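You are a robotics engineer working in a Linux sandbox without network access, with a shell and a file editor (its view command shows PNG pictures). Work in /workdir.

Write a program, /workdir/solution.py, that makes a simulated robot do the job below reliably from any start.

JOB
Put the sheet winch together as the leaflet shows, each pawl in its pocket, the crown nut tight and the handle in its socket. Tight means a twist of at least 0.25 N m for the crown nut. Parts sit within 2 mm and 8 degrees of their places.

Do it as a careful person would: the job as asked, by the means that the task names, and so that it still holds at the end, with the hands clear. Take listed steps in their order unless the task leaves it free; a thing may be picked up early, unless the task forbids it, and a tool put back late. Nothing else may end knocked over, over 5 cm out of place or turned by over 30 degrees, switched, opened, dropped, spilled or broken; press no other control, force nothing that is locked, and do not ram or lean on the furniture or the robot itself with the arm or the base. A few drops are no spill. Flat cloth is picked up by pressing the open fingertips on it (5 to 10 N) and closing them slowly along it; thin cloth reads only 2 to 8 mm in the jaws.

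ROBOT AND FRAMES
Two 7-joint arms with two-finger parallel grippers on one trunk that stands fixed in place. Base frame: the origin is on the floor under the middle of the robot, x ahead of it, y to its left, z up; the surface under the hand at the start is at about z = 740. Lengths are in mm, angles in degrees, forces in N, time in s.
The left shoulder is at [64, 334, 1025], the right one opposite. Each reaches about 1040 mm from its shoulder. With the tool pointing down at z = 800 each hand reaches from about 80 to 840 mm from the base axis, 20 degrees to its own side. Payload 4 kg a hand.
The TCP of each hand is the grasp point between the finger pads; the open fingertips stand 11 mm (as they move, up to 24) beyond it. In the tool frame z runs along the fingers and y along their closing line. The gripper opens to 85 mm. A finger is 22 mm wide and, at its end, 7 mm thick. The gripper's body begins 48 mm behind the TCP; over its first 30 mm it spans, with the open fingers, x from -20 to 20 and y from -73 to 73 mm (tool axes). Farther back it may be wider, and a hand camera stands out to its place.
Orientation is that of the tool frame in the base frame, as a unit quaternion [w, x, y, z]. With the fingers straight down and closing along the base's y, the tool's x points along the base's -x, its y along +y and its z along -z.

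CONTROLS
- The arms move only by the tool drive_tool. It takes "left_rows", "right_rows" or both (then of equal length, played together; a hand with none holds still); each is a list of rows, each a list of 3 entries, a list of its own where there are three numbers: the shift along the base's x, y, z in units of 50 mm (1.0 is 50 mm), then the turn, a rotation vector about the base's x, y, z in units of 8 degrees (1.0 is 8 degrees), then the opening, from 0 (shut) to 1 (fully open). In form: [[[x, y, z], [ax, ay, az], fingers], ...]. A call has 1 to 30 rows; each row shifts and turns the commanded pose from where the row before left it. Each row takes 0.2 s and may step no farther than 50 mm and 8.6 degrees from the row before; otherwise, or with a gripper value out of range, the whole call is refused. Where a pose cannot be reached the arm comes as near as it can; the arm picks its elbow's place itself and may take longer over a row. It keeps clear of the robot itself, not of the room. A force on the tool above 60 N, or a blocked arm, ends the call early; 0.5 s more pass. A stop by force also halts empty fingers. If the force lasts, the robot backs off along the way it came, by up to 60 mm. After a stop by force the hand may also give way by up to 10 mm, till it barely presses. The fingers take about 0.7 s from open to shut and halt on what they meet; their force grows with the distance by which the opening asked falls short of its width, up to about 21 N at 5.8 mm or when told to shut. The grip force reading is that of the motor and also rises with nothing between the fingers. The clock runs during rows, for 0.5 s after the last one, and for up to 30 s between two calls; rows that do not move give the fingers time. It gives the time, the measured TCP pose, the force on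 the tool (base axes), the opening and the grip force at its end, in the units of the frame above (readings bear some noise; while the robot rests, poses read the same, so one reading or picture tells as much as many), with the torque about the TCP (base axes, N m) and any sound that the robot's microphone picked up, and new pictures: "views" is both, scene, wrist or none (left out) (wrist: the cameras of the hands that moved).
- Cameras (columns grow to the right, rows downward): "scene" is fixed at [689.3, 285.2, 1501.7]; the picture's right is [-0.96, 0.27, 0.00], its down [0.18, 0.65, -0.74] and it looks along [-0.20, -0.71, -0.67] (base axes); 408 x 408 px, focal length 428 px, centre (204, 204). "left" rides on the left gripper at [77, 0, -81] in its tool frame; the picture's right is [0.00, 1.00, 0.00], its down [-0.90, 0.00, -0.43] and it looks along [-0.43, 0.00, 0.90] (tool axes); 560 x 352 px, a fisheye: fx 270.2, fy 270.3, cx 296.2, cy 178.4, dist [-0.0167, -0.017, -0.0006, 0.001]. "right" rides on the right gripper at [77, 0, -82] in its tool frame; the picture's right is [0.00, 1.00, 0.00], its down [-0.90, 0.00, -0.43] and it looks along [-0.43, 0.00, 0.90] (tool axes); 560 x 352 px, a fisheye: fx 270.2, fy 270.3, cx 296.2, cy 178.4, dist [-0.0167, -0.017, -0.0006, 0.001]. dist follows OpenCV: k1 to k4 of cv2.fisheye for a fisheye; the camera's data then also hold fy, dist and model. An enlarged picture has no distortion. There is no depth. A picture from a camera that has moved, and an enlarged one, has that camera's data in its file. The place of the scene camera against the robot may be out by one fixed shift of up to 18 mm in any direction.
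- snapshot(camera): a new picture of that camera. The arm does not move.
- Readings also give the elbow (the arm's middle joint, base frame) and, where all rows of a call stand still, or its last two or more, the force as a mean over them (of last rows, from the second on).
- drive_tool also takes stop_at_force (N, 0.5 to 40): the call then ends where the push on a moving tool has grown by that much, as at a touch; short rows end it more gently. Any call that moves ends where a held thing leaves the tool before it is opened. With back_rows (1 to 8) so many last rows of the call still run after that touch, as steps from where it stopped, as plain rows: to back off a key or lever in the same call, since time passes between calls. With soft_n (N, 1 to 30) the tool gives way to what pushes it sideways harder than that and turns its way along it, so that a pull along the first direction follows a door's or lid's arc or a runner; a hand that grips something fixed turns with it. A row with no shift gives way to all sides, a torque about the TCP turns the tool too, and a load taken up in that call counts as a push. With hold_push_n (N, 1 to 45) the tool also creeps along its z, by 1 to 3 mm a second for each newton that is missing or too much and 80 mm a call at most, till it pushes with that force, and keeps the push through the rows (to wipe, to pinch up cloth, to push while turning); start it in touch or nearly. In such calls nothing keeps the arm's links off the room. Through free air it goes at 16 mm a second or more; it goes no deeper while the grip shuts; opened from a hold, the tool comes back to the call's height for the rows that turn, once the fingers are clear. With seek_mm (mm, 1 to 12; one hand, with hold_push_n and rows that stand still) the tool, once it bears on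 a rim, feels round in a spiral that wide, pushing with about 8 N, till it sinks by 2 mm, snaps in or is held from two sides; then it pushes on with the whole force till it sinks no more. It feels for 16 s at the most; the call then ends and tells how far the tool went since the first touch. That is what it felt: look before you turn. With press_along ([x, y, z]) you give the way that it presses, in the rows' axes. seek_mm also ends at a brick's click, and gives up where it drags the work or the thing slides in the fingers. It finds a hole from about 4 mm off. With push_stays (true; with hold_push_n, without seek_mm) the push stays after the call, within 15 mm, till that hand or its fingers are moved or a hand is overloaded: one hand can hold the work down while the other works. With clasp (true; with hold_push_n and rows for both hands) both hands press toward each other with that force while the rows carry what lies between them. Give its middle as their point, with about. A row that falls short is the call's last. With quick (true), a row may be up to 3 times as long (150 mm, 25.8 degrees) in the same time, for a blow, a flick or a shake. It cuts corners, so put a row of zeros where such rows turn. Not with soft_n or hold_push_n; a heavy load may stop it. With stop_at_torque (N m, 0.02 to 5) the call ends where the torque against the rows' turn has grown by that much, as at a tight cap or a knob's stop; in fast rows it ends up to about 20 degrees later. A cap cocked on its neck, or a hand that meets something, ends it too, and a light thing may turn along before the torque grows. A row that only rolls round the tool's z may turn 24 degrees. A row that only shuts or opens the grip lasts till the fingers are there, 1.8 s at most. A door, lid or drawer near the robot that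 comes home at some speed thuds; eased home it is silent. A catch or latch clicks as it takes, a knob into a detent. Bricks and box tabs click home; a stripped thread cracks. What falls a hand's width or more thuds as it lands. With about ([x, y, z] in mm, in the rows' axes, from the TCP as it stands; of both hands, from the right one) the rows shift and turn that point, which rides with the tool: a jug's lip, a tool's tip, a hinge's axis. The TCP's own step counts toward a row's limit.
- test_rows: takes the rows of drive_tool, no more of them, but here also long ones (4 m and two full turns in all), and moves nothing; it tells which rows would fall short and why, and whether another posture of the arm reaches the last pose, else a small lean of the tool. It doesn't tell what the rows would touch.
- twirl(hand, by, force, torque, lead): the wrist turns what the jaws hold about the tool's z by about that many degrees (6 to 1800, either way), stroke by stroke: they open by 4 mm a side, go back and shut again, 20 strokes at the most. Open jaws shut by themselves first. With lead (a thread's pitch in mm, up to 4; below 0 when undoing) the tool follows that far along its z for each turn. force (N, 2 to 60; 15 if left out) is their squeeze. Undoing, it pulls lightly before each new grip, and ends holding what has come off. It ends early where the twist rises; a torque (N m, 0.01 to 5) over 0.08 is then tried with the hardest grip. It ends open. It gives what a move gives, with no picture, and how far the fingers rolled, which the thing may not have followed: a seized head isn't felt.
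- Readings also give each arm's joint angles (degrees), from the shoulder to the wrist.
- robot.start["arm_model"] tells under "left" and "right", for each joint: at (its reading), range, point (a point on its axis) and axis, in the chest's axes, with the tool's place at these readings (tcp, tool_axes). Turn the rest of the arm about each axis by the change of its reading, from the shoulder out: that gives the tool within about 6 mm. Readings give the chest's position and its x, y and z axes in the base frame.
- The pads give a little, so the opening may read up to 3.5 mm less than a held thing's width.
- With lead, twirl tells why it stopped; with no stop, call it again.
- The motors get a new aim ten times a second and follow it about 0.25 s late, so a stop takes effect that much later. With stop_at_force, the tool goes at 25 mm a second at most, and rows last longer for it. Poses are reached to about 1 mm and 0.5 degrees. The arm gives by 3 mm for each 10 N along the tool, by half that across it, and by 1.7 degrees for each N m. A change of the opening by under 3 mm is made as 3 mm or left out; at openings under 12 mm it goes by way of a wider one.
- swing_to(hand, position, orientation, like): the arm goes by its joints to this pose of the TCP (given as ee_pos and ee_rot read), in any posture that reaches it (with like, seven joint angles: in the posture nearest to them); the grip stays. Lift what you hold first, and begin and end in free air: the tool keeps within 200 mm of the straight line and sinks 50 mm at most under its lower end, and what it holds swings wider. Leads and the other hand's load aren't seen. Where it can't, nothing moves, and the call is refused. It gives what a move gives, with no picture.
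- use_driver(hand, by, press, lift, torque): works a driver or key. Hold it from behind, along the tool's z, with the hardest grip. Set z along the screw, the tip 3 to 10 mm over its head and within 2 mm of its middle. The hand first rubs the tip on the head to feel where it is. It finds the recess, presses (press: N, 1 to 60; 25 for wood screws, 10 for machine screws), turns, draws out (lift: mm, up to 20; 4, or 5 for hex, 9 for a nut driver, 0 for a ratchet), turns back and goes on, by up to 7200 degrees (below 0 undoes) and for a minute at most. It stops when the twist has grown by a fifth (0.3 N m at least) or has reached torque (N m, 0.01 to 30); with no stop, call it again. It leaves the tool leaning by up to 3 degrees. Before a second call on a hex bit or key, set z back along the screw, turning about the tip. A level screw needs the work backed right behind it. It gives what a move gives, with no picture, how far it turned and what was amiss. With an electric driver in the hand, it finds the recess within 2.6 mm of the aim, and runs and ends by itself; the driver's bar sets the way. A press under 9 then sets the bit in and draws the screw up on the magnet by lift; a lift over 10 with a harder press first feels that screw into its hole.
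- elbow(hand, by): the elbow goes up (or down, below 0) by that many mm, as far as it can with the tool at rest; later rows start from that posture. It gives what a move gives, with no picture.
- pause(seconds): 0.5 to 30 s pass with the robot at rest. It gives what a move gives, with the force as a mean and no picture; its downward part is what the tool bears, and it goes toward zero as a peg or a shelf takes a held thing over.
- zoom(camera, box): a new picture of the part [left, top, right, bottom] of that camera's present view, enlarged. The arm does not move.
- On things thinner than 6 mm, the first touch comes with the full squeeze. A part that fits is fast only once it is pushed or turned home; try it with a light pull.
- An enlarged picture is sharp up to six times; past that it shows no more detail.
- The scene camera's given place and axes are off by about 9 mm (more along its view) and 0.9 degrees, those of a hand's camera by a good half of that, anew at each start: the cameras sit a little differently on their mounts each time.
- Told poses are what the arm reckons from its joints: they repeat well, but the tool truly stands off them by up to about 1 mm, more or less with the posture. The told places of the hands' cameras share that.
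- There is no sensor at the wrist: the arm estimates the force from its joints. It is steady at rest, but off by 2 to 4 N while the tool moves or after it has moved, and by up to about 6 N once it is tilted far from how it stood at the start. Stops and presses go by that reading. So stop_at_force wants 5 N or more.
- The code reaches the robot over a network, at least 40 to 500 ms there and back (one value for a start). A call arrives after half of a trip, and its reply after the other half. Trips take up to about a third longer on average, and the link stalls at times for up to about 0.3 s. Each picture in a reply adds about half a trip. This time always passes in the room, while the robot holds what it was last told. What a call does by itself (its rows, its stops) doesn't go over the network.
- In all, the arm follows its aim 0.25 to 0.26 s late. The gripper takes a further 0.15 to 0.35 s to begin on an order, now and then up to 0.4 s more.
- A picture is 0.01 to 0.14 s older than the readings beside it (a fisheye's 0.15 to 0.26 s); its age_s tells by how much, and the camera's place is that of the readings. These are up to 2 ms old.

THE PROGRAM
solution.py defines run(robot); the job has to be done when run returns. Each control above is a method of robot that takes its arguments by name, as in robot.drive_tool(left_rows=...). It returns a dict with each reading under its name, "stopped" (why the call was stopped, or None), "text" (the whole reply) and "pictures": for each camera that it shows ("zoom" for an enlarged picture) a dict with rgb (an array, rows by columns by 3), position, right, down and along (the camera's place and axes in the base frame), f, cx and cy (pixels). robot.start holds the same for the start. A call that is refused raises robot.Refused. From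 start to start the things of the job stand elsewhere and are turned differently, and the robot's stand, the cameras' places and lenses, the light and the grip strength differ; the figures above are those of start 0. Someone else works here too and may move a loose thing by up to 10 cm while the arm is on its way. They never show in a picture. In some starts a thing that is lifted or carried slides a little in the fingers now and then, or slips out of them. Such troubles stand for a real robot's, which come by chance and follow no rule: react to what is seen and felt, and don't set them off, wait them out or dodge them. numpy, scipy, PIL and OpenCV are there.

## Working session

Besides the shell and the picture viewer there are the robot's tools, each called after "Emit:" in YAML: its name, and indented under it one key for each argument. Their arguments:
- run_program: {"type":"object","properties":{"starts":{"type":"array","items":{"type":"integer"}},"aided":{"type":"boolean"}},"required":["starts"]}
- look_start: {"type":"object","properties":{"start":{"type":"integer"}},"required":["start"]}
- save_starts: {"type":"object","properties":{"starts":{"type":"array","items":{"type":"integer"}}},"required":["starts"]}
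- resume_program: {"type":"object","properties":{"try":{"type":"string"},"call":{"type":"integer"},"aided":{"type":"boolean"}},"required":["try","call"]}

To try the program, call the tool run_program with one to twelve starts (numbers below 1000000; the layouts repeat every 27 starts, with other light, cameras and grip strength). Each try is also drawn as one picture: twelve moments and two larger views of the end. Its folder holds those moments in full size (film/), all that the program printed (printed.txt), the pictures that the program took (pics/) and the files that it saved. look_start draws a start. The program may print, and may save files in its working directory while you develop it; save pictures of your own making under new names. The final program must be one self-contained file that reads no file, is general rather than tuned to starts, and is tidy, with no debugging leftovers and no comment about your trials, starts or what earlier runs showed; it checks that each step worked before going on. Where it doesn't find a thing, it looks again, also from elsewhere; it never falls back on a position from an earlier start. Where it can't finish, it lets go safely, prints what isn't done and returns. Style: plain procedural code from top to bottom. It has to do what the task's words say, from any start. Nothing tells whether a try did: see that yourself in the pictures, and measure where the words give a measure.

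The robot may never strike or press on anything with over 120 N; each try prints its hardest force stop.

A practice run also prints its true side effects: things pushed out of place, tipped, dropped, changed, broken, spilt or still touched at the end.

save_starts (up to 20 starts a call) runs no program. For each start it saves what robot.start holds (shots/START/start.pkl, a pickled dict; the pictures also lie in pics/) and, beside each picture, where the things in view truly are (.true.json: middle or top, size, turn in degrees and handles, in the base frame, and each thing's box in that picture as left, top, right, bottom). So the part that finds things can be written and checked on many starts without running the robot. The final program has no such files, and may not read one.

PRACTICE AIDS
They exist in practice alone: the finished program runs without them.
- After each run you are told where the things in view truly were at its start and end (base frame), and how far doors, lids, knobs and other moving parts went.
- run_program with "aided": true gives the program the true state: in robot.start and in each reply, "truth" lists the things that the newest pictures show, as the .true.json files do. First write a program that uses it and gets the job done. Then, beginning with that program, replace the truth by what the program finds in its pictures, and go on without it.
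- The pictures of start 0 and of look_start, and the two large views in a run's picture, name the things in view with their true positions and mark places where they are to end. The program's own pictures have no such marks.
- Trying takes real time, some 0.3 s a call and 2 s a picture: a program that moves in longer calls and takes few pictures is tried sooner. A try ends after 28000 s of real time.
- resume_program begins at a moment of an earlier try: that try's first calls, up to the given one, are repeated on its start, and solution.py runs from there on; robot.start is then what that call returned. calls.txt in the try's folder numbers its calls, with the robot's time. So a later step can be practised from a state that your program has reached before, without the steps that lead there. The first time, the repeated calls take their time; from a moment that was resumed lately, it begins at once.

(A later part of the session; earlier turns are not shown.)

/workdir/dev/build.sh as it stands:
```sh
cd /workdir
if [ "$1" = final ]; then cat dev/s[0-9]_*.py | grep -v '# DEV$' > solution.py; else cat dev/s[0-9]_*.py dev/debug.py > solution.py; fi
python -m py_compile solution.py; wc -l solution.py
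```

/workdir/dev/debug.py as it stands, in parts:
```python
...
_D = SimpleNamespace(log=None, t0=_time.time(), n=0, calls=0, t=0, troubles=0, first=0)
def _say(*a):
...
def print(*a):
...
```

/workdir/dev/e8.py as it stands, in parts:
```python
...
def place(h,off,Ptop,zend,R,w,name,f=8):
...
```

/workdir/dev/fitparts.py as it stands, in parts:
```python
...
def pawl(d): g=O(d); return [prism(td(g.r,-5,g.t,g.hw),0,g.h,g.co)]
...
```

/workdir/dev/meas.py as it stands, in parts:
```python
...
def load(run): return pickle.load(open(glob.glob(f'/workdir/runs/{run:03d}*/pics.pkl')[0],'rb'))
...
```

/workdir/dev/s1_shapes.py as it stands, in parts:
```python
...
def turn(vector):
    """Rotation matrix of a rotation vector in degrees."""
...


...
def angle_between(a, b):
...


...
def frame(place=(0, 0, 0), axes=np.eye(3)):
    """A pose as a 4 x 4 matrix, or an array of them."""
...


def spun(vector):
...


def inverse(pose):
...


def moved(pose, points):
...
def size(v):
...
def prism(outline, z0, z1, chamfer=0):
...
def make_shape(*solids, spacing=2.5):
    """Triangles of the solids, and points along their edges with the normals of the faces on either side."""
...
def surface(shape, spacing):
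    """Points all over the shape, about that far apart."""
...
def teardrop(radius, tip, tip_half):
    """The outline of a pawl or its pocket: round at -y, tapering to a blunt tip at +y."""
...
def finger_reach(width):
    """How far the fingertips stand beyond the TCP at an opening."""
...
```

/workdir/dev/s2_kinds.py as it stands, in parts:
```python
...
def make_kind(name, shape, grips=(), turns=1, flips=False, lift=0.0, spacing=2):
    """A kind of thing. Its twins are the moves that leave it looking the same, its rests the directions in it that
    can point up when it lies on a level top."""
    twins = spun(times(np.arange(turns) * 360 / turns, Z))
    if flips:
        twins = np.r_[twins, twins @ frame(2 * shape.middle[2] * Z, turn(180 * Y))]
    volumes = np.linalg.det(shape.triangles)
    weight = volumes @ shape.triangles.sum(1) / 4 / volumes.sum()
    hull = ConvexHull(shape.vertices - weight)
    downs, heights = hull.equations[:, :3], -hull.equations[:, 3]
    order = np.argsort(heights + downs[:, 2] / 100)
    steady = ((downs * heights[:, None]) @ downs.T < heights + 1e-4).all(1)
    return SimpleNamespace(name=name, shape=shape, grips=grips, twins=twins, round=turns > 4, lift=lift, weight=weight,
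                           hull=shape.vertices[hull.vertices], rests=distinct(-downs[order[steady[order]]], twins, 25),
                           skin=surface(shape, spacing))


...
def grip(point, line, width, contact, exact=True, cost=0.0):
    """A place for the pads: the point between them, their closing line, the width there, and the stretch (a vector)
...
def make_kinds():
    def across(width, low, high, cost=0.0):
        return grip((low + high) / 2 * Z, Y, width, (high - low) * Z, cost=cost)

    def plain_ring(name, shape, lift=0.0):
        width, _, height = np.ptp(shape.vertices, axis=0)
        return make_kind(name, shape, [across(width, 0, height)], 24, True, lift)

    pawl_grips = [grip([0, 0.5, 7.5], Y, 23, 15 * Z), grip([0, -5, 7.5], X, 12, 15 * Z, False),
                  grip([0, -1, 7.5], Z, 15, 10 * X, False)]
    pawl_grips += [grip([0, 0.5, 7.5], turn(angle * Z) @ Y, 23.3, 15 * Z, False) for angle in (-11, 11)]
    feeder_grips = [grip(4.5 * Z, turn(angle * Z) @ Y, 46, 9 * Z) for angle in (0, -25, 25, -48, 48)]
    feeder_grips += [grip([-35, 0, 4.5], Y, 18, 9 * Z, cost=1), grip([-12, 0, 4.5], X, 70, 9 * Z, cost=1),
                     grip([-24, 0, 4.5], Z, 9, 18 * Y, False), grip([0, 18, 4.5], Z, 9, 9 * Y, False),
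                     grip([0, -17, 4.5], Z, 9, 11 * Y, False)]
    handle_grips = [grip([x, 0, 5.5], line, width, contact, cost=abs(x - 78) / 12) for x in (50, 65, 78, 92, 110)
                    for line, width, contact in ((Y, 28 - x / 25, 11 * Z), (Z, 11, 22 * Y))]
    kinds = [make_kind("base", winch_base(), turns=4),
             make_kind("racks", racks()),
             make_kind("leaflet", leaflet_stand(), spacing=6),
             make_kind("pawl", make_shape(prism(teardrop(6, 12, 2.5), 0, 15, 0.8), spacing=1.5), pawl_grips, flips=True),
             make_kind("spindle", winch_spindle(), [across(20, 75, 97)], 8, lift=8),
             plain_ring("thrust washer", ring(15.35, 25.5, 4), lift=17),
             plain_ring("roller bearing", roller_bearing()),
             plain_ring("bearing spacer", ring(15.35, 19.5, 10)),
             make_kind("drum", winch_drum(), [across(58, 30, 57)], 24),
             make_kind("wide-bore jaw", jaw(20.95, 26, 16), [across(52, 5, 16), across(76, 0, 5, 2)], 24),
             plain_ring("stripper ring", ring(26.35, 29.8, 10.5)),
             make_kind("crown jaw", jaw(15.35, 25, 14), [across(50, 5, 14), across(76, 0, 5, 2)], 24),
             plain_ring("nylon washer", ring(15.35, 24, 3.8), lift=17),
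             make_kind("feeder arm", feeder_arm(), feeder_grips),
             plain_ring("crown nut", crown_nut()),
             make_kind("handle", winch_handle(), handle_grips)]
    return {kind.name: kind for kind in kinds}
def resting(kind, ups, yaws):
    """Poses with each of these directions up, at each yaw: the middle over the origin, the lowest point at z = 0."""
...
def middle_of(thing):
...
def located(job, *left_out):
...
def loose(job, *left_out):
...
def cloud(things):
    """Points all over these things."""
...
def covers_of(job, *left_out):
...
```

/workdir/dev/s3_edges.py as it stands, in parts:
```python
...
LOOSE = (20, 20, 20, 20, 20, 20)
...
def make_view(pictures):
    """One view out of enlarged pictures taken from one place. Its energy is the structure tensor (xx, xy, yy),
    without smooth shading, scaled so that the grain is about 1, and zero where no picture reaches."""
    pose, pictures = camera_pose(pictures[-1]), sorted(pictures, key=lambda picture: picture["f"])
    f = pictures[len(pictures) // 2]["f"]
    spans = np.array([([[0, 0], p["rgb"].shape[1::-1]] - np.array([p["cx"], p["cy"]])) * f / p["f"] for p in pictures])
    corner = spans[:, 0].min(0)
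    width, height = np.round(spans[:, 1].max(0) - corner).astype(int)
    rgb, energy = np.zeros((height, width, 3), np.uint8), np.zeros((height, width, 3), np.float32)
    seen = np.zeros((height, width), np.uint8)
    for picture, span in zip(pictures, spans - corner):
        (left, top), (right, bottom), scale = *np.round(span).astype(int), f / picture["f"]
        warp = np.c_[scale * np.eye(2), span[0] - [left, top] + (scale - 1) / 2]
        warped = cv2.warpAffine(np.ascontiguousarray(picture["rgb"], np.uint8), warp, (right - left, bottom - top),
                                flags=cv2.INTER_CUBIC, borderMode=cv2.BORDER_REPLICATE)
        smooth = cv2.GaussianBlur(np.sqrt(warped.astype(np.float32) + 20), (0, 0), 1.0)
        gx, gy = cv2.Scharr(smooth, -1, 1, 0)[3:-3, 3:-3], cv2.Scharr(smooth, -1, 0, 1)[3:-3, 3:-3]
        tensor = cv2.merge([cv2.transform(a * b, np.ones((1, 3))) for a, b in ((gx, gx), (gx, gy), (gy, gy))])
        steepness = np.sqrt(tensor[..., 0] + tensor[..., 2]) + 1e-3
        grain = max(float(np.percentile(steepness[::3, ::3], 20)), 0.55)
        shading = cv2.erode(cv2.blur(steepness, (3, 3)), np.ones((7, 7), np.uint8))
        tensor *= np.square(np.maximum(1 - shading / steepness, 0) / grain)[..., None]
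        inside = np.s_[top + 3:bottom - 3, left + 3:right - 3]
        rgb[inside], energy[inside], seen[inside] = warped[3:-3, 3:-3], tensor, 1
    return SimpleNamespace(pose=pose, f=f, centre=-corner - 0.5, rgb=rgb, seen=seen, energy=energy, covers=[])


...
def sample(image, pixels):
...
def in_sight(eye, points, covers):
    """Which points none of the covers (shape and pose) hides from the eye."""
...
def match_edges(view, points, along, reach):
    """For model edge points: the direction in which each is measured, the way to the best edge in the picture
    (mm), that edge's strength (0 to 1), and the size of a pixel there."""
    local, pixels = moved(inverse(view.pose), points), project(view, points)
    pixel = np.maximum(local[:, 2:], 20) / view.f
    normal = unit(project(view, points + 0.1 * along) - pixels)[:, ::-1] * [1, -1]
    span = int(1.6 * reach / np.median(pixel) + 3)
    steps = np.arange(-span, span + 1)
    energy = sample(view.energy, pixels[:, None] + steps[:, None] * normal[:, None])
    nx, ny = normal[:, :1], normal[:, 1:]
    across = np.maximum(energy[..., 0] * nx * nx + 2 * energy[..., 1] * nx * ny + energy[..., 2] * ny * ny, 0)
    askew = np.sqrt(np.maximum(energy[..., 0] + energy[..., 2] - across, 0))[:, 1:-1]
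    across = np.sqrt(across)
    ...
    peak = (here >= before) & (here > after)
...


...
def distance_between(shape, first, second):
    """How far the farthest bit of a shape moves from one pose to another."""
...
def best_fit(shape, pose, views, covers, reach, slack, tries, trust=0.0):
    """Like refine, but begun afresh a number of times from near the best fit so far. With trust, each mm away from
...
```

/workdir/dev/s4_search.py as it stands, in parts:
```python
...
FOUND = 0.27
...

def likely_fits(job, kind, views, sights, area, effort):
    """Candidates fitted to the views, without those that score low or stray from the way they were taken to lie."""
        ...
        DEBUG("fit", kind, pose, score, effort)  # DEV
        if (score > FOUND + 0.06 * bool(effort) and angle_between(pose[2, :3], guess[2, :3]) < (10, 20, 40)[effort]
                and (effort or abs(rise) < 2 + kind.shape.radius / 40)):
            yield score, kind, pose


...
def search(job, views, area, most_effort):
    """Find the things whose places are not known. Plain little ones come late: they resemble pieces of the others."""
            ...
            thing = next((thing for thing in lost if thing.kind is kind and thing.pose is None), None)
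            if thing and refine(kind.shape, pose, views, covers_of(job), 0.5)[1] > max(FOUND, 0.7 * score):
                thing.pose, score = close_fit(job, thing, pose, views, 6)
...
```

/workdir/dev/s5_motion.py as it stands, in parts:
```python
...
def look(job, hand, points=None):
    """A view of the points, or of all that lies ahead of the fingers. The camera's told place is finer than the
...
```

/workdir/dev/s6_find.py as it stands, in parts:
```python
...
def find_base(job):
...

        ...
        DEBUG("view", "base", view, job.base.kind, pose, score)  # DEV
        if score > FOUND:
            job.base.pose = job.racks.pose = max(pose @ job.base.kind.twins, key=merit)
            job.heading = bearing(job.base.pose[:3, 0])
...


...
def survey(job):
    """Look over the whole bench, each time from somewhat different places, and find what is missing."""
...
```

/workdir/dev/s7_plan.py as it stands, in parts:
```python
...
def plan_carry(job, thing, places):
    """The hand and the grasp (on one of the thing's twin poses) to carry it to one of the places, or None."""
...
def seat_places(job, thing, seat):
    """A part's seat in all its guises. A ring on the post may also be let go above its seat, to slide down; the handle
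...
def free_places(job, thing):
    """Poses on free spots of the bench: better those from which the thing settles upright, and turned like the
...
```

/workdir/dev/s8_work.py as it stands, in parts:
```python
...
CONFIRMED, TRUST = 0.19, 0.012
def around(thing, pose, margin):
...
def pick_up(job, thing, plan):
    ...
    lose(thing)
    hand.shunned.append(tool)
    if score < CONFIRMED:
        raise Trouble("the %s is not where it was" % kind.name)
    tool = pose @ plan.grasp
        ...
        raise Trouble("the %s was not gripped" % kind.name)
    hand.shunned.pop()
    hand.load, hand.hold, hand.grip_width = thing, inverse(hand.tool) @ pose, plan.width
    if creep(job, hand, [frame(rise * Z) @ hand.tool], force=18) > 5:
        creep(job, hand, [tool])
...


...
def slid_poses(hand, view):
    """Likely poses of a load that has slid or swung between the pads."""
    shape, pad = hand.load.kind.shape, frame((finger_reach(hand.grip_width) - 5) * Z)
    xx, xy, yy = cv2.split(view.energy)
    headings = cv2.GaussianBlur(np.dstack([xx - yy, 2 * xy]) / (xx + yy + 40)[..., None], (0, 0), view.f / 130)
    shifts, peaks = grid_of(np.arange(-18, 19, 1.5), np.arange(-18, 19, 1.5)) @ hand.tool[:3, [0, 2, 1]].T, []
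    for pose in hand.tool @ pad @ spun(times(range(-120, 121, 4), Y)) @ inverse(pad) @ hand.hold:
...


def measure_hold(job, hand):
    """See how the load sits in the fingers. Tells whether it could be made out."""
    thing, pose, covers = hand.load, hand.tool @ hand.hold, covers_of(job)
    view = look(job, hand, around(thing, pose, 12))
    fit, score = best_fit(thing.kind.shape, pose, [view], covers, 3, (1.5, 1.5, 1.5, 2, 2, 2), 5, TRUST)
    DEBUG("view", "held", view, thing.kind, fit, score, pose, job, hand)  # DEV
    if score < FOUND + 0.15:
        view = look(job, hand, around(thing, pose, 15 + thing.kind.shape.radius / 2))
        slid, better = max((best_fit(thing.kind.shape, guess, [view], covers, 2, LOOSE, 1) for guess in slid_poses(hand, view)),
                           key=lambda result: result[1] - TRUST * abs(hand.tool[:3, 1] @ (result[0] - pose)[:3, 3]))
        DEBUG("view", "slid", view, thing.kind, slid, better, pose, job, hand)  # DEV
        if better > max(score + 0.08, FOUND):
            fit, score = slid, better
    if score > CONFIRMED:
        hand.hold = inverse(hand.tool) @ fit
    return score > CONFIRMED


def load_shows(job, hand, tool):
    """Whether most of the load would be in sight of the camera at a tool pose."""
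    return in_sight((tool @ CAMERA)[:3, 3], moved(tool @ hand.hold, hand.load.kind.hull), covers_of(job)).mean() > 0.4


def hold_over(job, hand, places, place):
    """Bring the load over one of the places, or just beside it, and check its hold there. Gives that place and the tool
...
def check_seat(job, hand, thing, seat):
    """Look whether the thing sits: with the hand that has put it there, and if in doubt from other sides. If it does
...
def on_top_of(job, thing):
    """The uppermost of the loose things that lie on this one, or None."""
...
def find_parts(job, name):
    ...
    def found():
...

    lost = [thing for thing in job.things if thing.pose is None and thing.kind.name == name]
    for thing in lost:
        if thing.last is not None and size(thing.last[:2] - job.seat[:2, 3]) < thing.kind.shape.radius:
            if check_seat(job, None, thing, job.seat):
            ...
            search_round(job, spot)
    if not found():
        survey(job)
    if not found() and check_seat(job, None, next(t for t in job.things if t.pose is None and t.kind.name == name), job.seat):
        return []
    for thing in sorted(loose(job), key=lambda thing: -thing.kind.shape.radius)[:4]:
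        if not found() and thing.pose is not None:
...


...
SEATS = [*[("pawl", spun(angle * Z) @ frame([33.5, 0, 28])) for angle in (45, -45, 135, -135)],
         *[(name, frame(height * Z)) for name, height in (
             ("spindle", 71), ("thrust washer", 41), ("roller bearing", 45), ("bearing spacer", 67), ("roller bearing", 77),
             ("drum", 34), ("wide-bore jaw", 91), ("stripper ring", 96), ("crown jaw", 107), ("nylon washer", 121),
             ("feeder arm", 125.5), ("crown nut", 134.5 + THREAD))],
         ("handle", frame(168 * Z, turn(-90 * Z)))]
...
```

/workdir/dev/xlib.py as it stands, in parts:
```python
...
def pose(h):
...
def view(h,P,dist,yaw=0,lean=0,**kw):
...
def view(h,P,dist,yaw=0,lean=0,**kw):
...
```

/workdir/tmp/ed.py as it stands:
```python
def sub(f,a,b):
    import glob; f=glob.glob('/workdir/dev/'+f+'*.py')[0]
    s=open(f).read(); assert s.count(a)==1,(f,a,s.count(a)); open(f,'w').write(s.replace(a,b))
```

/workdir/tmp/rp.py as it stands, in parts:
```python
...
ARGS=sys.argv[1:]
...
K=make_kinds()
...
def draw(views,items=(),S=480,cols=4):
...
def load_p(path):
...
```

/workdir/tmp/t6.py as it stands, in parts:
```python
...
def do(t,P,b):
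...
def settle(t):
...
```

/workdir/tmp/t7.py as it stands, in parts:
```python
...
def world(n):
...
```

```bash
cd /workdir && python - <<'E'
exec(open('tmp/ed.py').read())
sub('s3','''    """One view out of enlarged pictures taken from one place. Its energy is the structure tensor (xx, xy, yy),
    without smooth shading, scaled so that the grain is about 1, and zero where no picture reaches."""''',
'''    """One view out of enlarged pictures taken from one place. Its energy is the structure tensor (xx, xy, yy)
    without smooth shading, in quarters of the grain's, and zero where no picture reaches."""''')
sub('s3','''    rgb, energy = np.zeros((height, width, 3), np.uint8), np.zeros((height, width, 3), np.float32)
    seen = np.zeros((height, width), np.uint8)
''','''    view = SimpleNamespace(pose=pose, f=f, centre=-corner - 0.5, seen=np.zeros((height, width), np.uint8),
                           energy=np.zeros((height, width, 3), np.int16), covers=[])
    view.rgb = np.zeros((height, width, 3), np.uint8)  # DEV
''')
sub('s3','''        tensor *= np.square(np.maximum(1 - shading / steepness, 0) / grain)[..., None]
        inside = np.s_[top + 3:bottom - 3, left + 3:right - 3]
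        rgb[inside], energy[inside], seen[inside] = warped[3:-3, 3:-3], tensor, 1
    return SimpleNamespace(pose=pose, f=f, centre=-corner - 0.5, rgb=rgb, seen=seen, energy=energy, covers=[])
''','''        power = 4 * np.square(np.maximum(steepness - shading, 0) / grain)
        tensor *= (power / (1 + power / 32000) / steepness ** 2)[..., None]
        inside = np.s_[top + 3:bottom - 3, left + 3:right - 3]
        view.energy[inside], view.seen[inside] = np.round(tensor), 1
        if len(pictures) == 1: view.rgb[inside] = warped[3:-3, 3:-3]  # DEV
    return view
''')
sub('s3',"    energy = sample(view.energy, pixels[:, None] + steps[:, None] * normal[:, None])\n","    energy = sample(view.energy, pixels[:, None] + steps[:, None] * normal[:, None]) / 4\n")
sub('s4',"    xx, xy, yy = cv2.split(view.energy)\n    power, angle = cv2.cartToPolar(xx - yy, 2 * xy)\n","    xx, xy, yy = cv2.split(view.energy)\n    power, angle = cv2.cartToPolar((xx - yy) / np.float32(4), xy / np.float32(2))\n")
sub('s8',"    xx, xy, yy = cv2.split(view.energy)\n","    xx, xy, yy = cv2.split(view.energy / np.float32(4))\n")
# thresholds per kind, ghosts
sub('s2',"skin=surface(shape, spacing))","skin=surface(shape, spacing), leeway=0.0, misses=[])")
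sub('s4','''def likely_fits(''','''def least_score(kind, pose):
    """The score that a find needs: less after searches in vain, more where a hand has come away empty."""
    return FOUND - kind.leeway + 0.07 * sum(size(moved(pose, kind.shape.middle) - miss) < 10 for miss in kind.misses)


def exposed(job, kind, pose, views):
    """Whether a thing at this pose would lie in the open, and not inside another."""
    points = moved(pose, kind.skin[::len(kind.skin) // 150])
    return any(in_sight(view.pose[:3, 3], points, covers_of(job)).mean() > 0.35 for view in views)


def likely_fits(''')
sub('s4','''        if (score > FOUND + 0.06 * bool(effort) and angle_between(pose[2, :3], guess[2, :3]) < (10, 20, 40)[effort]
                and (effort or abs(rise) < 2 + kind.shape.radius / 40)):''','''        if (score > least_score(kind, pose) + 0.06 * bool(effort) and exposed(job, kind, pose, views)
                and angle_between(pose[2, :3], guess[2, :3]) < (10, 20, 40)[effort]
                and (effort or abs(rise) < 2 + kind.shape.radius / 40)):''')
sub('s4',"[1] > max(FOUND, 0.7 * score):","[1] > max(least_score(kind, pose), 0.7 * score):")
sub('s6',"            if score > FOUND:\n                thing.pose = pose","            if score > least_score(thing.kind, pose):\n                thing.pose = pose")
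sub('s8',"    hand.shunned.append(tool)\n    if score < CONFIRMED:","    hand.shunned.append(tool)\n    kind.misses.append(thing.last)\n    if score < CONFIRMED:")
sub('s8',"    hand.shunned.pop()\n","    hand.shunned.pop()\n    kind.misses.pop()\n")
sub('s8',"    if not found():\n        survey(job)\n    if not found() and check_seat(job, None, next(t for t in job.things if t.pose is None and t.kind.name == name), job.seat):\n        return []",
"    if not found():\n        lost()[0].kind.leeway = min(lost()[0].kind.leeway + 0.05, 0.1)\n        survey(job)\n    if not found() and check_seat(job, None, lost()[0], job.seat):\n        return []")
sub('s8',"    lost = [thing for thing in job.things if thing.pose is None and thing.kind.name == name]\n    for thing in lost:\n","    def lost():\n        return [thing for thing in job.things if thing.pose is None and thing.kind.name == name]\n\n    for thing in lost():\n")
sub('s2','''    pawl_grips += [grip([0, 0.5, 7.5], turn(angle * Z) @ Y, 23.3, 15 * Z, False) for angle in (-11, 11)]
''','''    for angle in (-11, 11, -33, 33, -52, 52, -71, 71):
        line = turn(angle * Z) @ Y
        ends = pawl.vertices[np.argsort(pawl.vertices @ line)[[0, -1]]]
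        pawl_grips.append(grip([*ends.mean(0)[:2], 7.5], line, np.ptp(ends @ line), 15 * Z, False, 6 * (abs(angle) > 20)))
''')
sub('s2','''    pawl_grips = [grip([0, 0.5, 7.5], Y, 23''','''    pawl = make_shape(prism(teardrop(6, 12, 2.5), 0, 15, 0.8), spacing=1.5)
    pawl_grips = [grip([0, 0.5, 7.5], Y, 23''')
sub('s2','make_kind("pawl", make_shape(prism(teardrop(6, 12, 2.5), 0, 15, 0.8), spacing=1.5), pawl_grips','make_kind("pawl", pawl, pawl_grips')
E
sed -n 264,317p dev/s1_shapes.py; cat tmp/t11.py; python -c "import numpy; print(numpy.__version__)"
cat > tmp/r4.py <<'E'
"measure_hold offline, with and without a false prior"
exec(open('/workdir/tmp/rp.py').read())
DEBUG=lambda *a:None
rng=np.random.default_rng(int(ARGS[1])); files=sorted(glob.glob('/workdir/runs/'+ARGS[0]+'/p*_held.pkl')); cnt={}
for f in rng.permutation(files):
    P=load_p(f); cnt[P.kind.name]=cnt.get(P.kind.name,0)+1
    if cnt[P.kind.name]>int(ARGS[2]) and P.score>.42: continue
    job=SimpleNamespace(things=[SimpleNamespace(kind=K[k],pose=p) for k,p in P.things]); look=lambda *a:P.view; out=[]
    for amp in (0,5,9):
        pad=frame((finger_reach(P.load)-5)*Z); a=rng.uniform(0,7)
        slide=pad@frame([amp*np.cos(a),0,amp*np.sin(a)],turn(rng.normal()*amp*2*Y))@inverse(pad)
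        h=SimpleNamespace(load=SimpleNamespace(kind=P.kind),tool=P.tool,hold=slide@inverse(P.tool)@P.ref,grip_width=P.load); t0=time.time()
        ok=measure_hold(job,h); p=P.tool@h.hold
        out.append('%d %.1fmm %.0fdeg %.0fs'%(ok,size(moved(p,P.kind.shape.middle)-moved(P.fit,P.kind.shape.middle)),angle_between(p[:3,2],P.fit[:3,2]),time.time()-t0))
    print(P.view.tag[:7],P.kind.name[:6],round(P.score,2),' | '.join(out),flush=True)
E
export OMP_NUM_THREADS=1; timeout 550 python tmp/r4.py '020*' 0 6
```

```text
def slab(half, *corners):
    """A convex outline in y and z, drawn out along x."""
    corners = np.array(corners, float)
    return prism(corners[ConvexHull(corners).vertices], -half, half)[..., [2, 0, 1]]


def leaflet_stand():
    board = moved(spun(-90 * Z), slab(210, (0, 3), (4, 0.7), (156, 263.7), (152, 266)))
    return make_shape(board, block(2, 194, -210, 210, 0, 4), spacing=5)


def finger_reach(width):
    """How far the fingertips stand beyond the TCP at an opening."""
    return np.sqrt(57.5 ** 2 - (width / 2 - 5.7) ** 2) - 33


def hand_solids(width):
    """The hand's convex pieces at an opening, from the tip of the finger on the +y side back to the wrist."""
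    side, tip = width / 2, finger_reach(width)
    return [block(-11, 11, side, side + 8, tip - 37.5, tip), block(-7.5, 7.5, side + 8, side + 14, tip - 37.5, tip - 6),
            slab(14, (side + 1, tip - 37.5), (side + 16, tip - 32), (side + 31, tip - 47), (side + 31, tip - 58),
                 (side / 2 + 5, tip - 58)),
            slab(19.5, (side / 2 + 5, tip - 58), (side + 31, tip - 58), (68, -65), (68, -92), (7, -84)),
            block(-14, 14, -42, 42, -100, -50),
            prism(circle(38, corners=12), -150, -95), block(-55, -30, -16, 16, -121, -84),
            block(60, 99, -15, 15, -118, -82), block(30, 60, -15, 15, -125, -98), block(35, 80, -46, 46, -172, -138),
            prism(circle(50, corners=8), -250, -150), prism(circle(64, corners=8), -360, -250)]


@lru_cache(maxsize=None)
def gripper(width):
    """The shape of the fingers at an opening, and points all over the hand."""
    solids = hand_solids(width)
    solids = [moved(spun(180 * Z), solid) for solid in solids[:4]] + solids
    return SimpleNamespace(shape=make_shape(*solids[:9]), points=surface(make_shape(*solids), 12))


@lru_cache(maxsize=None)
def hand_space(width, opening, back, with_sight=False):
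    """The planes round each piece of the hand as it comes in from that far back and shuts from the opening to the
    width, and if asked round the camera's line of sight. Gaps count for less farther back."""
    spaces, sight = [], [stack((rectangle(73, 81, -4, 4), -81), (rectangle(8, 16, -4, 4), 5))] * with_sight
    cautions = (1, 1, 1.2, 1.4, 1.4, 2, 2, 2.5, 2.5, 4, 5, 8, 1)
    for shut, wide, caution in zip(hand_solids(width) + sight, hand_solids(opening) + sight, cautions):
        planes = ConvexHull(np.vstack([*shut, *wide, *wide - back * Z])).equations
        spaces.append((np.unique(planes.round(3), axis=0) / caution).astype(np.float32))
    return spaces


def gap(spaces, points):
    """How far points (tool frame) stay outside the hand's space."""
    points = np.array([points[:, 0], abs(points[:, 1]), points[:, 2], np.ones(len(points))], np.float32)
    return np.min([(planes @ points).max(0) for planes in spaces], axis=0)
"dropped parts: every rest of every kind at random spots"
import sys; __name__='x'
exec(open('/workdir/tmp/t6.py').read()); _D.log=open('/workdir/tmp/t11_%s.log'%ARGS[0],'w')
rng=np.random.default_rng(int(ARGS[0])); job=world(ARGS[0]); done=set()
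for name,seat in SEATS:
    seat=job.base.pose@seat; t=next(t for t in loose(job) if t.kind.name==name); out=[]
    for up in t.kind.rests if name not in done else []:
        while True:
            t.pose=job.base.pose@frame([rng.uniform(-150,200),rng.uniform(-300,300),0])@spun(rng.uniform(0,360)*Z)@resting(t.kind,[up],[0])[0]; t.fixed=False
            if cKDTree(cloud([t])[:-1]).query(cloud(located(job,t)))[0].min()>25: break
        _say('CASE',name,up); out.append('%s:%s'%(up,step(name,seat,5)))
    done.add(name); t.pose=seat; t.fixed=True
    if out: print(name,*out,flush=True)
2.3.5
31/p025 spindl 0.53 1 0.0mm 0deg 0s | 1 0.0mm 0deg 1s | 1 0.0mm 0deg 1s
72/p015 pawl 0.46 1 0.4mm 0deg 0s | 1 2.8mm 1deg 1s | 1 8.4mm 11deg 1s
66/p013 pawl 0.6 1 0.4mm 0deg 0s | 1 4.1mm 12deg 0s | 1 1.0mm 0deg 1s
31/p017 pawl 0.59 1 0.0mm 0deg 0s | 1 0.1mm 0deg 1s | 1 0.1mm 0deg 1s
31/p021 pawl 0.57 1 0.0mm 0deg 0s | 1 2.3mm 1deg 0s | 1 0.6mm 0deg 1s
64/p017 pawl 0.57 1 0.5mm 0deg 0s | 1 4.6mm 6deg 0s | 1 0.1mm 1deg 1s
65/p014 pawl 0.52 1 0.0mm 0deg 0s | 1 1.1mm 1deg 0s | 1 6.8mm 30deg 1s
55/p032 handle 0.62 1 0.1mm 0deg 0s | 1 1.0mm 0deg 0s | 1 0.0mm 0deg 1s
31/p029 thrust 0.26 1 0.0mm 0deg 1s | 1 0.9mm 0deg 1s | 1 9.3mm 1deg 1s
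72/p016 pawl 0.32 1 0.5mm 0deg 1s | 1 5.8mm 2deg 1s | 0 10.3mm 22deg 1s
56/p006 pawl 0.42 1 0.0mm 0deg 1s | 1 0.2mm 1deg 1s | 1 0.2mm 1deg 1s
64/p024 spindl 0.5 1 0.0mm 0deg 0s | 1 0.4mm 0deg 1s | 1 0.4mm 0deg 1s
55/p034 drum 0.48 1 0.0mm 0deg 0s | 1 0.0mm 0deg 0s | 1 0.0mm 0deg 2s
55/p036 feeder 0.71 1 0.0mm 0deg 0s | 1 0.0mm 0deg 0s | 1 0.0mm 0deg 1s
31/p026 spindl 0.49 1 0.0mm 0deg 0s | 1 0.0mm 0deg 1s | 1 54.5mm 70deg 1s
57/p010 pawl 0.39 1 0.0mm 0deg 1s | 1 0.4mm 0deg 1s | 1 0.5mm 0deg 1s
55/p038 wide-b 0.65 1 0.0mm 0deg 0s | 1 0.2mm 0deg 0s | 1 0.1mm 0deg 2s
64/p025 spindl 0.39 1 0.2mm 0deg 1s | 1 6.8mm 10deg 1s | 0 8.9mm 7deg 1s
55/p044 handle 0.42 1 0.1mm 0deg 1s | 1 2.2mm 0deg 1s | 1 14.7mm 0deg 1s
66/p015 pawl 0.41 1 0.1mm 0deg 1s | 1 2.2mm 3deg 1s | 1 0.2mm 0deg 1s
```

```bash
cd /workdir && sh dev/build.sh && grep -c 'least_score' solution.py && cat > tmp/r5.py <<'E'
exec(open('/workdir/tmp/rp.py').read())
Ps=[load_p(glob.glob('/workdir/runs/%s_start%s/p%03d_*'%(ARGS[0],a.split(':')[0],int(a.split(':')[1])))[0]) for a in ARGS[1:]]
for P in Ps: P.view.P=P
draw([P.view for P in Ps],lambda v:[(v.P.kind.shape,v.P.fit)],S=380)
E
export OMP_NUM_THREADS=1; rm -f tmp/m.png; python tmp/r5.py 020 72:15 66:13 64:17 65:14 31:29 72:16 64:25 57:10
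```

```text
1795 solution.py
4
```

View /workdir/tmp/m.png

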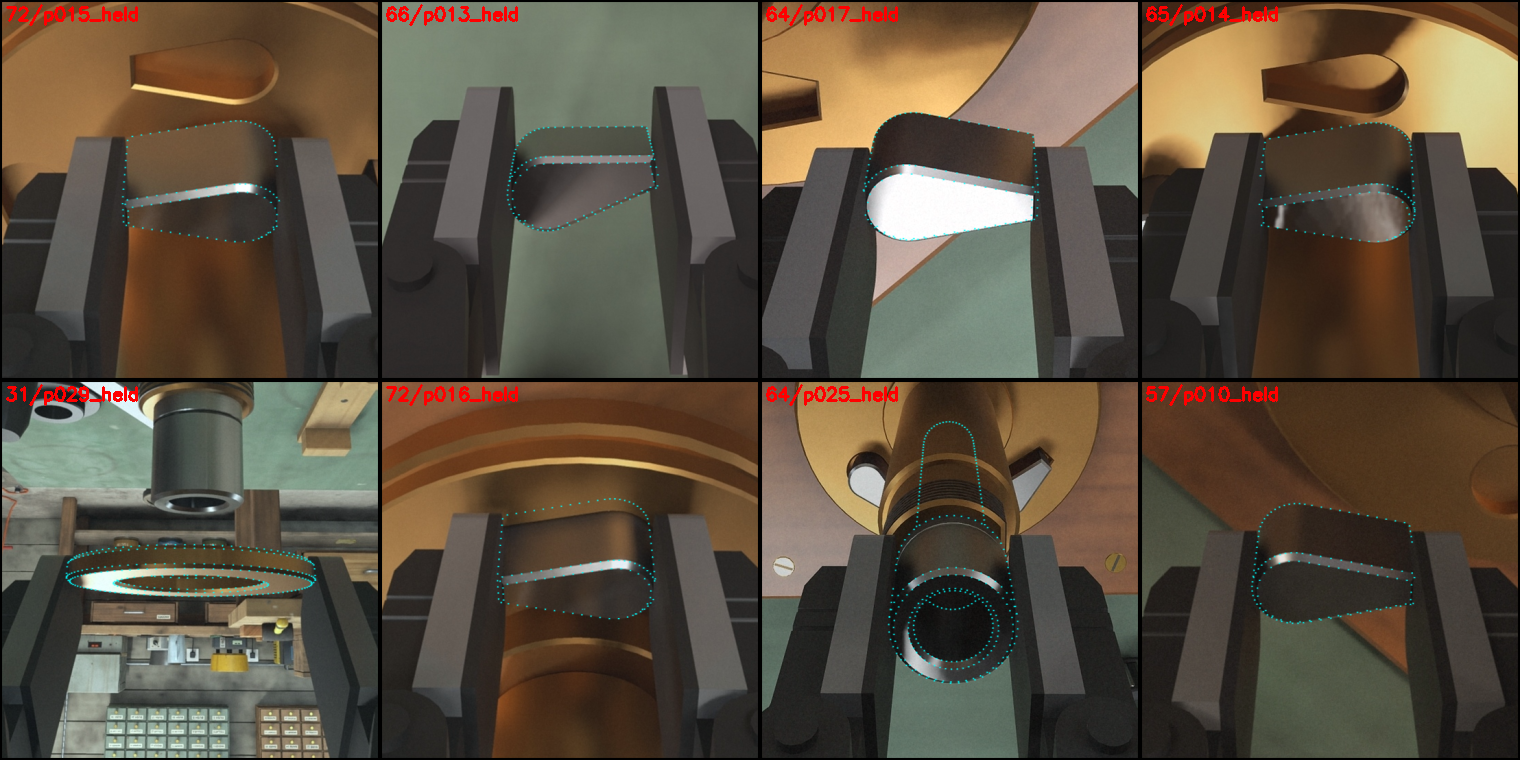

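```bash
cd /workdir && python - <<'E'
import glob,re,numpy as np
for d in sorted(glob.glob('runs/01[789]*')+glob.glob('runs/020*')):
    n=0
    for l in open(d+'/log.txt'):
        l=re.sub(' +',' ',l.strip())
        if ' plan ' in l or 'ASIDE' in l: plan=l; n+=1
        m=re.search(r'held ([a-z -]+) ([\d.]+) \[(.*)\] \[(.*)\]',l)
        if m and (np.linalg.norm(np.array(m[3].split(),float))>2.5 or float(m[2])<.25) or 'slipped' in l: print(d[5:8],d[-2:],l[l.find(' t')+1:][:90],re.search(r'lean.*?\]',plan)[0])
E
```

```text
017 32 t136 v009 held pawl 0.19 [ 0.2 -0. -0.6] [2.5 3.1 2.3] lean 2 0 hold [ 4. 0. 24.2]
017 32 t222 v012 held pawl 0.22 [-0.5 -0.5 0.2] [-0.9 2. -0.1] lean 2 0 hold [ 4. 0. 24.2]
017 32 t316 v015 held pawl 0.22 [-1.8 -1.5 3.8] [ 2.5 -7.1 -1.9] lean 0 0 hold [ 4. 0. 24.2]
017 32 t375 v018 held pawl 0.21 [-0.2 -0.8 0. ] [-0.7 4.8 0.6] lean 4 0 hold [ 4. 0. 24.2]
017 32 t420 v021 held pawl 0.19 [ 9.7 8. -10.1] [ 24.4 -31.5 -3. ] lean 6 0 hold [ 4. 0. 24.2]
017 32 t428 v022 held pawl 0.49 [ 0.3 2.2 -1.2] [ 6.5 -0. -0.3] lean 6 0 hold [ 4. 0. 24.2]
017 32 t523 v025 held pawl 0.18 [ 0.9 0.2 -0.3] [2.4 3. 1.9] lean 3 0 hold [ 4. 0. 24.2]
017 32 t568 v028 held pawl 0.19 [ 2. 0.4 -1.6] [-0. -0.5 -1.1] lean 1 0 hold [ 4. 0. 24.2]
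017 32 t613 v031 held pawl 0.19 [ 0.4 -0.5 -1. ] [2.5 2.2 1.6] lean 2 0 hold [ 4. 0. 24.2]
017 32 t702 v034 held pawl 0.19 [ 0.5 -0.5 0.1] [-0.5 -0.1 -0.2] lean 0 0 hold [ 4. 0. 24.2]
017 32 t747 v037 held pawl 0.18 [ 0.9 1.2 -1.9] [3.9 1.4 1.9] lean 2 0 hold [ 4. 0. 24.2]
018 31 t369 PRINT Trying again: the pawl slipped out of the fingers lean 1 0 hold [ 5.5 0. 21.5]
018 32 t219 v016 held pawl 0.67 [-1.5 0.7 -2.2] [-0.5 1.6 0.9] lean 1 0 hold [ 4. 0. 24.2]
018 32 t342 v022 held pawl 0.6 [-1.4 -0.1 -2.1] [-1.1 -0.6 0. ] lean 1 0 hold [ 4. 0. 24.2]
019 27 t599 v036 held bearing spacer 0.53 [2.8 3.9 2.4] [-0.4 -1. 0.8] lean 45 44 hold [ 9. 0. 21.1]
019 27 t876 v059 held feeder arm 0.34 [ -0.9 16.7 -21. ] [40.6 7.9 3.3] lean 45 73 hold [-25.5 0. 24.5]
019 27 t885 v060 held feeder arm 0.15 [-1.6 0.2 -0.5] [0.1 0.6 1.3] lean 45 73 hold [-25.5 0. 24.5]
019 27 t1141 v069 held handle 0.14 [-0.1 -0.1 -0.3] [ 0.1 -0.2 -0. ] lean 1 5 hold [ 12.9 0. -10.6]
019 31 t149 v009 held pawl 0.51 [ 0.2 0.1 -3.8] [-0.3 -0.3 -0.2] lean 0 0 hold [ 4. 0. 24.2]
019 31 t419 v027 held thrust washer 0.22 [-0.7 0.2 0.7] [0.2 0.3 0.1] lean 44 45 hold [ 4. 0. 16.5]
019 31 t994 PRINT Trying again: the handle slipped out of the fingers lean 0 5 hold [ 12.9 0. -10.6]
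019 35 t1177 v066 held handle 0.29 [-0.3 3.8 -0.4] [-0.2 0.4 -0.1] lean 9 14 hold [ 7.9 0. -12.4]
019 35 t1304 v072 held handle 0.33 [-0.5 -2. -1.8] [ 2.5 0.7 -0.8] lean 7 7 hold [ 18.6 0. -14.1]
019 36 t945 PRINT Trying again: the roller bearing slipped out of the fingers lean 29 29 hold [ 0. 0. 20.9]
019 36 t983 v040 held roller bearing 0.4 [-0.1 -6.5 -2.3] [-0.1 1.5 14.9] lean 29 30 hold [ 0. 0. 20.9]
019 36 t1496 PRINT Trying again: the handle slipped out of the fingers lean 0 0 hold [ 15.3 0. -16.4]
019 36 t1539 v070 held handle 0.42 [-4.1 1.7 0.8] [ 2.3 0.1 -3.3] lean 5 89 hold [ 15.2 -26.5 16.2]
019 36 t1572 PRINT Trying again: the handle slipped out of the fingers lean 0 0 hold [ 15.3 0. -16.4]
019 36 t1702 v076 held handle 0.31 [ 0.3 -3.1 -3.2] [ 3.1 -0. -0. ] lean 5 4 hold [ 17.6 0. -14.9]
019 41 t726 PRINT Trying again: the bearing spacer slipped out of the fingers lean 45 44 hold [ 9. 0. 21.1]
019 41 t860 v041 held drum 0.08 [-0.1 1.9 -4.6] [-2. 0.9 0. ] lean 30 29 hold [ 3.5 0. 22.6]
019 41 t870 v042 held drum 0.07 [-2.6 -1.7 -3.6] [-2.5 0.4 -0.5] lean 30 29 hold [ 3.5 0. 22.6]
019 41 t1444 v070 held handle 0.19 [-1. -0.1 -0.2] [ 0.2 0.3 -0.7] lean 1 10 hold [ 10.5 0. -14.6]
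020 55 t359 PRINT Trying again: the spindle slipped out of the fingers lean 11 9 hold [ 6.5 0. 56.8]
```

```bash
cd /workdir && python - <<'E'
exec(open('tmp/ed.py').read())
s=open('dev/s8_work.py').read()
a=s.index('def measure_hold'); b=s.index('def load_shows')
s=s[:a]+'''def measure_hold(job, hand):
    """See how the load sits in the fingers. Tells whether it could be made out."""
    def merit(fit):
        sideways = abs(hand.tool[:3, 1] @ (moved(fit[0] @ inverse(pose), pad) - pad))
        return fit[1] - 0.045 * np.log1p(distance_between(shape, fit[0], pose)) - TRUST * sideways

    shape, pose, covers = hand.load.kind.shape, hand.tool @ hand.hold, covers_of(job)
    pad = moved(hand.tool, finger_reach(hand.grip_width) * Z)
    view = look(job, hand, around(hand.load, pose, 12))
    best = best_fit(shape, pose, [view], covers, 3, (1.5, 1.5, 1.5, 2, 2, 2), 5, TRUST)
    DEBUG("view", "held", view, hand.load.kind, *best, pose, job, hand)  # DEV
    if best[1] < FOUND + 0.15 or distance_between(shape, best[0], pose) > 1.5:
        view = look(job, hand, around(hand.load, pose, 15 + shape.radius / 2))
        slid = max((best_fit(shape, guess, [view], covers, 2, LOOSE, 1) for guess in slid_poses(hand, view)), key=merit)
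        slid = best_fit(shape, slid[0], [view], covers, 3, LOOSE, 5)
        DEBUG("view", "slid", view, hand.load.kind, *slid, pose, job, hand)  # DEV
        if merit(slid) > max(merit(best) + 0.02, CONFIRMED):
            best = slid
    if best[1] > CONFIRMED:
        hand.hold = inverse(hand.tool) @ best[0]
    return best[1] > CONFIRMED


'''+s[b:]
open('dev/s8_work.py','w').write(s)
sub_=open('tmp/r4.py').read().replace("out=[]\n","out=[]\n    if abs(P.ref[2,3]-[p for k,p in P.things if k=='base'][0][2,3]-dict((n,s[2,3]) for n,s in SEATS)[P.kind.name])<3: continue\n")
open('tmp/r4.py','w').write(sub_)
E
export OMP_NUM_THREADS=1; timeout 550 python tmp/r4.py '020*' 0 16
```

```text
31/p025 spindl 0.53 1 0.0mm 0deg 0s | 1 0.0mm 0deg 1s | 1 0.0mm 0deg 1s
72/p015 pawl 0.46 1 0.4mm 0deg 0s | 1 2.8mm 1deg 1s | 1 8.4mm 11deg 1s
31/p017 pawl 0.59 1 0.0mm 0deg 0s | 1 0.1mm 0deg 1s | 1 0.1mm 0deg 1s
31/p021 pawl 0.57 1 0.0mm 0deg 0s | 1 0.7mm 0deg 1s | 1 0.7mm 0deg 1s
64/p017 pawl 0.57 1 0.5mm 0deg 0s | 1 1.4mm 0deg 1s | 1 0.8mm 0deg 1s
65/p014 pawl 0.52 1 0.0mm 0deg 0s | 1 4.2mm 8deg 1s | 1 8.6mm 8deg 1s
55/p032 handle 0.62 1 0.1mm 0deg 2s | 1 0.2mm 0deg 2s | 1 0.0mm 0deg 2s
31/p014 pawl 0.43 1 0.5mm 0deg 1s | 1 3.3mm 23deg 1s | 1 3.4mm 23deg 1s
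31/p010 pawl 0.53 1 0.0mm 0deg 0s | 1 0.1mm 0deg 1s | 1 0.1mm 0deg 1s
64/p009 pawl 0.5 1 0.3mm 1deg 0s | 1 3.6mm 4deg 1s | 1 0.4mm 1deg 1s
65/p018 pawl 0.66 1 0.0mm 0deg 0s | 1 5.2mm 6deg 0s | 1 0.2mm 0deg 1s
55/p018 pawl 0.67 1 0.7mm 0deg 0s | 1 0.4mm 0deg 1s | 1 0.4mm 0deg 1s
55/p014 pawl 0.66 1 0.0mm 0deg 0s | 1 0.3mm 0deg 1s | 1 0.3mm 0deg 1s
31/p029 thrust 0.26 1 0.0mm 0deg 2s | 0 6.3mm 7deg 2s | 0 3.9mm 40deg 2s
64/p013 pawl 0.42 1 0.0mm 0deg 1s | 1 17.4mm 59deg 1s | 1 17.2mm 121deg 1s
55/p010 pawl 0.63 1 0.0mm 0deg 0s | 1 0.4mm 0deg 1s | 1 0.4mm 0deg 1s
56/p006 pawl 0.42 1 0.0mm 0deg 1s | 1 3.3mm 0deg 1s | 1 0.2mm 1deg 1s
64/p024 spindl 0.5 1 0.0mm 0deg 0s | 1 0.1mm 0deg 1s | 1 0.3mm 0deg 1s
55/p034 drum 0.48 1 0.0mm 0deg 2s | 1 0.0mm 0deg 2s | 1 0.0mm 0deg 2s
55/p036 feeder 0.71 1 0.0mm 0deg 2s | 1 0.1mm 0deg 2s | 1 0.0mm 0deg 2s
57/p010 pawl 0.39 1 0.0mm 0deg 1s | 1 0.5mm 1deg 1s | 1 0.5mm 1deg 1s
55/p038 wide-b 0.65 1 0.0mm 0deg 0s | 1 0.2mm 0deg 2s | 1 0.0mm 0deg 2s
55/p044 handle 0.42 1 0.1mm 0deg 2s | 1 1.7mm 0deg 1s | 1 1.8mm 0deg 1s
66/p015 pawl 0.41 1 0.1mm 0deg 1s | 1 1.9mm 1deg 1s | 0 5.3mm 30deg 1s
```

```bash
cd /workdir && export OMP_NUM_THREADS=1; (timeout 570 python tmp/t6.py 020_start55 020_start57 020_start65 020_start72 > tmp/o1 2>&1 &  timeout 570 python tmp/t6.py 020_start56 020_start64 020_start66 020_start31 > tmp/o2 2>&1; wait); cat tmp/o1 tmp/o2 | grep -E 'WORLD|=>|NO ROUTE|Error' | cut -c1-150
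```

```text
WORLD 020_start55
  => handle 1
WORLD 020_start57
  => pawl missing
  => handle 1
WORLD 020_start65
  => pawl 2
  => pawl 1
WORLD 020_start72
WORLD 020_start56
  => pawl 2
WORLD 020_start64
  => pawl 1
  => stripper ring 1
  => feeder arm 1
WORLD 020_start66
  => pawl 1
WORLD 020_start31
```

```bash
cd /workdir && python - <<'E'
exec(open('tmp/ed.py').read())
sub('s2',"[across(58, 30, 57)], 24)","[across(58, 30, 57), grip([0, 46.5, 4], Y, 5, 8 * Z, False)], 24)")
E
cat > tmp/t11.py <<'E'
"dropped parts: every rest of every kind at random spots, half of them against something"
import sys; __name__='x'
exec(open('/workdir/tmp/t6.py').read()); _D.log=open('/workdir/tmp/t11_%s.log'%ARGS[0],'w')
rng=np.random.default_rng(int(ARGS[1])); job=world(ARGS[0]); done=set(); n=0
def step(name,seat,most=6):
    job.seat=seat; t=next(t for t in loose(job) if t.kind.name==name)
    for it in range(most):
        P=seat_places(job,t,seat); b=None if on_top_of(job,t) else plan_carry(job,t,P)
        if b:
            do(t,P,b)
            if P.final[b.place]: return it
            continue
        tree=cKDTree(cloud([t])[:-1])
        for u in [t]+[o for o in loose(job,t) if tree.query(cloud([o]))[0].min()<50]:
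            u=on_top_of(job,u) or u; P=free_places(job,u); b=plan_carry(job,u,P)
            if b: do(u,P,b); settle(u); break
        else: break
    return 'FAIL after %d at %s up %s near %s'%(it,moved(inverse(job.base.pose),middle_of(t)),t.pose[2,:3],[(o.kind.name,int(d)) for o in located(job,t) for d in [cKDTree(cloud([t])[:-1]).query(cloud([o]))[0].min()] if d<40])
for name,seat in SEATS:
    seat=job.base.pose@seat; t=next(t for t in loose(job) if t.kind.name==name)
    for up in t.kind.rests if name not in done else []:
      for close in (0,1):
        tree=cKDTree(cloud(located(job,t)))
        while True:
            t.pose=job.base.pose@frame([rng.uniform(-170,260),rng.uniform(-400,400),0])@spun(rng.uniform(0,360)*Z)@resting(t.kind,[up],[0])[0]; t.fixed=False
            d=tree.query(cloud([t])[:-1:3])[0].min()
            if 1.5<d<(4 if close else 999) and abs(moved(inverse(job.base.pose),middle_of(t))[:2]).max()>75: break
        _say('CASE',name,up); r=step(name,seat); n+=1
        if type(r) is str or r>2: print(ARGS[0][-2:],name,up,close,r,flush=True)
    done.add(name); t.pose=seat; t.fixed=True
print('cases',n)
E
export OMP_NUM_THREADS=1; (timeout 575 python tmp/t11.py 020_start55 0 > tmp/o1 2>&1 &  timeout 575 python tmp/t11.py 020_start31 1 > tmp/o2 2>&1; wait); cat tmp/o1 tmp/o2; grep -c 'NO ROUTE' tmp/t11_020*.log
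```

```text
55 pawl [ 1.  -0.2 -0. ] 1 4
55 spindle [ 0.  0. -1.] 1 3
55 handle [-0.   1.   0.1] 1 FAIL after 0 at [ 255.4 -209.5   14.4] up [-0.   1.   0.1] near [('racks', 30), ('leaflet', 1)]
55 handle [-0.  -1.   0.1] 1 FAIL after 0 at [212.8 -52.2  14.4] up [-0.  -1.   0.1] near [('leaflet', 0)]
cases 76
31 pawl [ 0.1  1.  -0. ] 1 5
31 pawl [-0. -1. -0.] 0 3
31 spindle [-0.4  0.9  0. ] 1 FAIL after 2 at [-100.9  -46.5    8.9] up [-0.4  0.9  0. ] near [('base', 16)]
31 thrust washer [-0. -0.  1.] 0 FAIL after 2 at [202.4 331.9   2. ] up [0. 0. 1.] near [('racks', 36)]
31 thrust washer [-0. -0.  1.] 1 FAIL after 1 at [231.3 -43.3   2. ] up [0. 0. 1.] near [('leaflet', 9)]
31 bearing spacer [-0.7 -0.8 -0. ] 1 FAIL after 0 at [ 153.4 -113.3   19.5] up [-0.7 -0.8  0. ] near [('racks', 3)]
31 feeder arm [-0. -0. -1.] 0 3
cases 76
tmp/t11_020_start31.log:1
tmp/t11_020_start55.log:3
```

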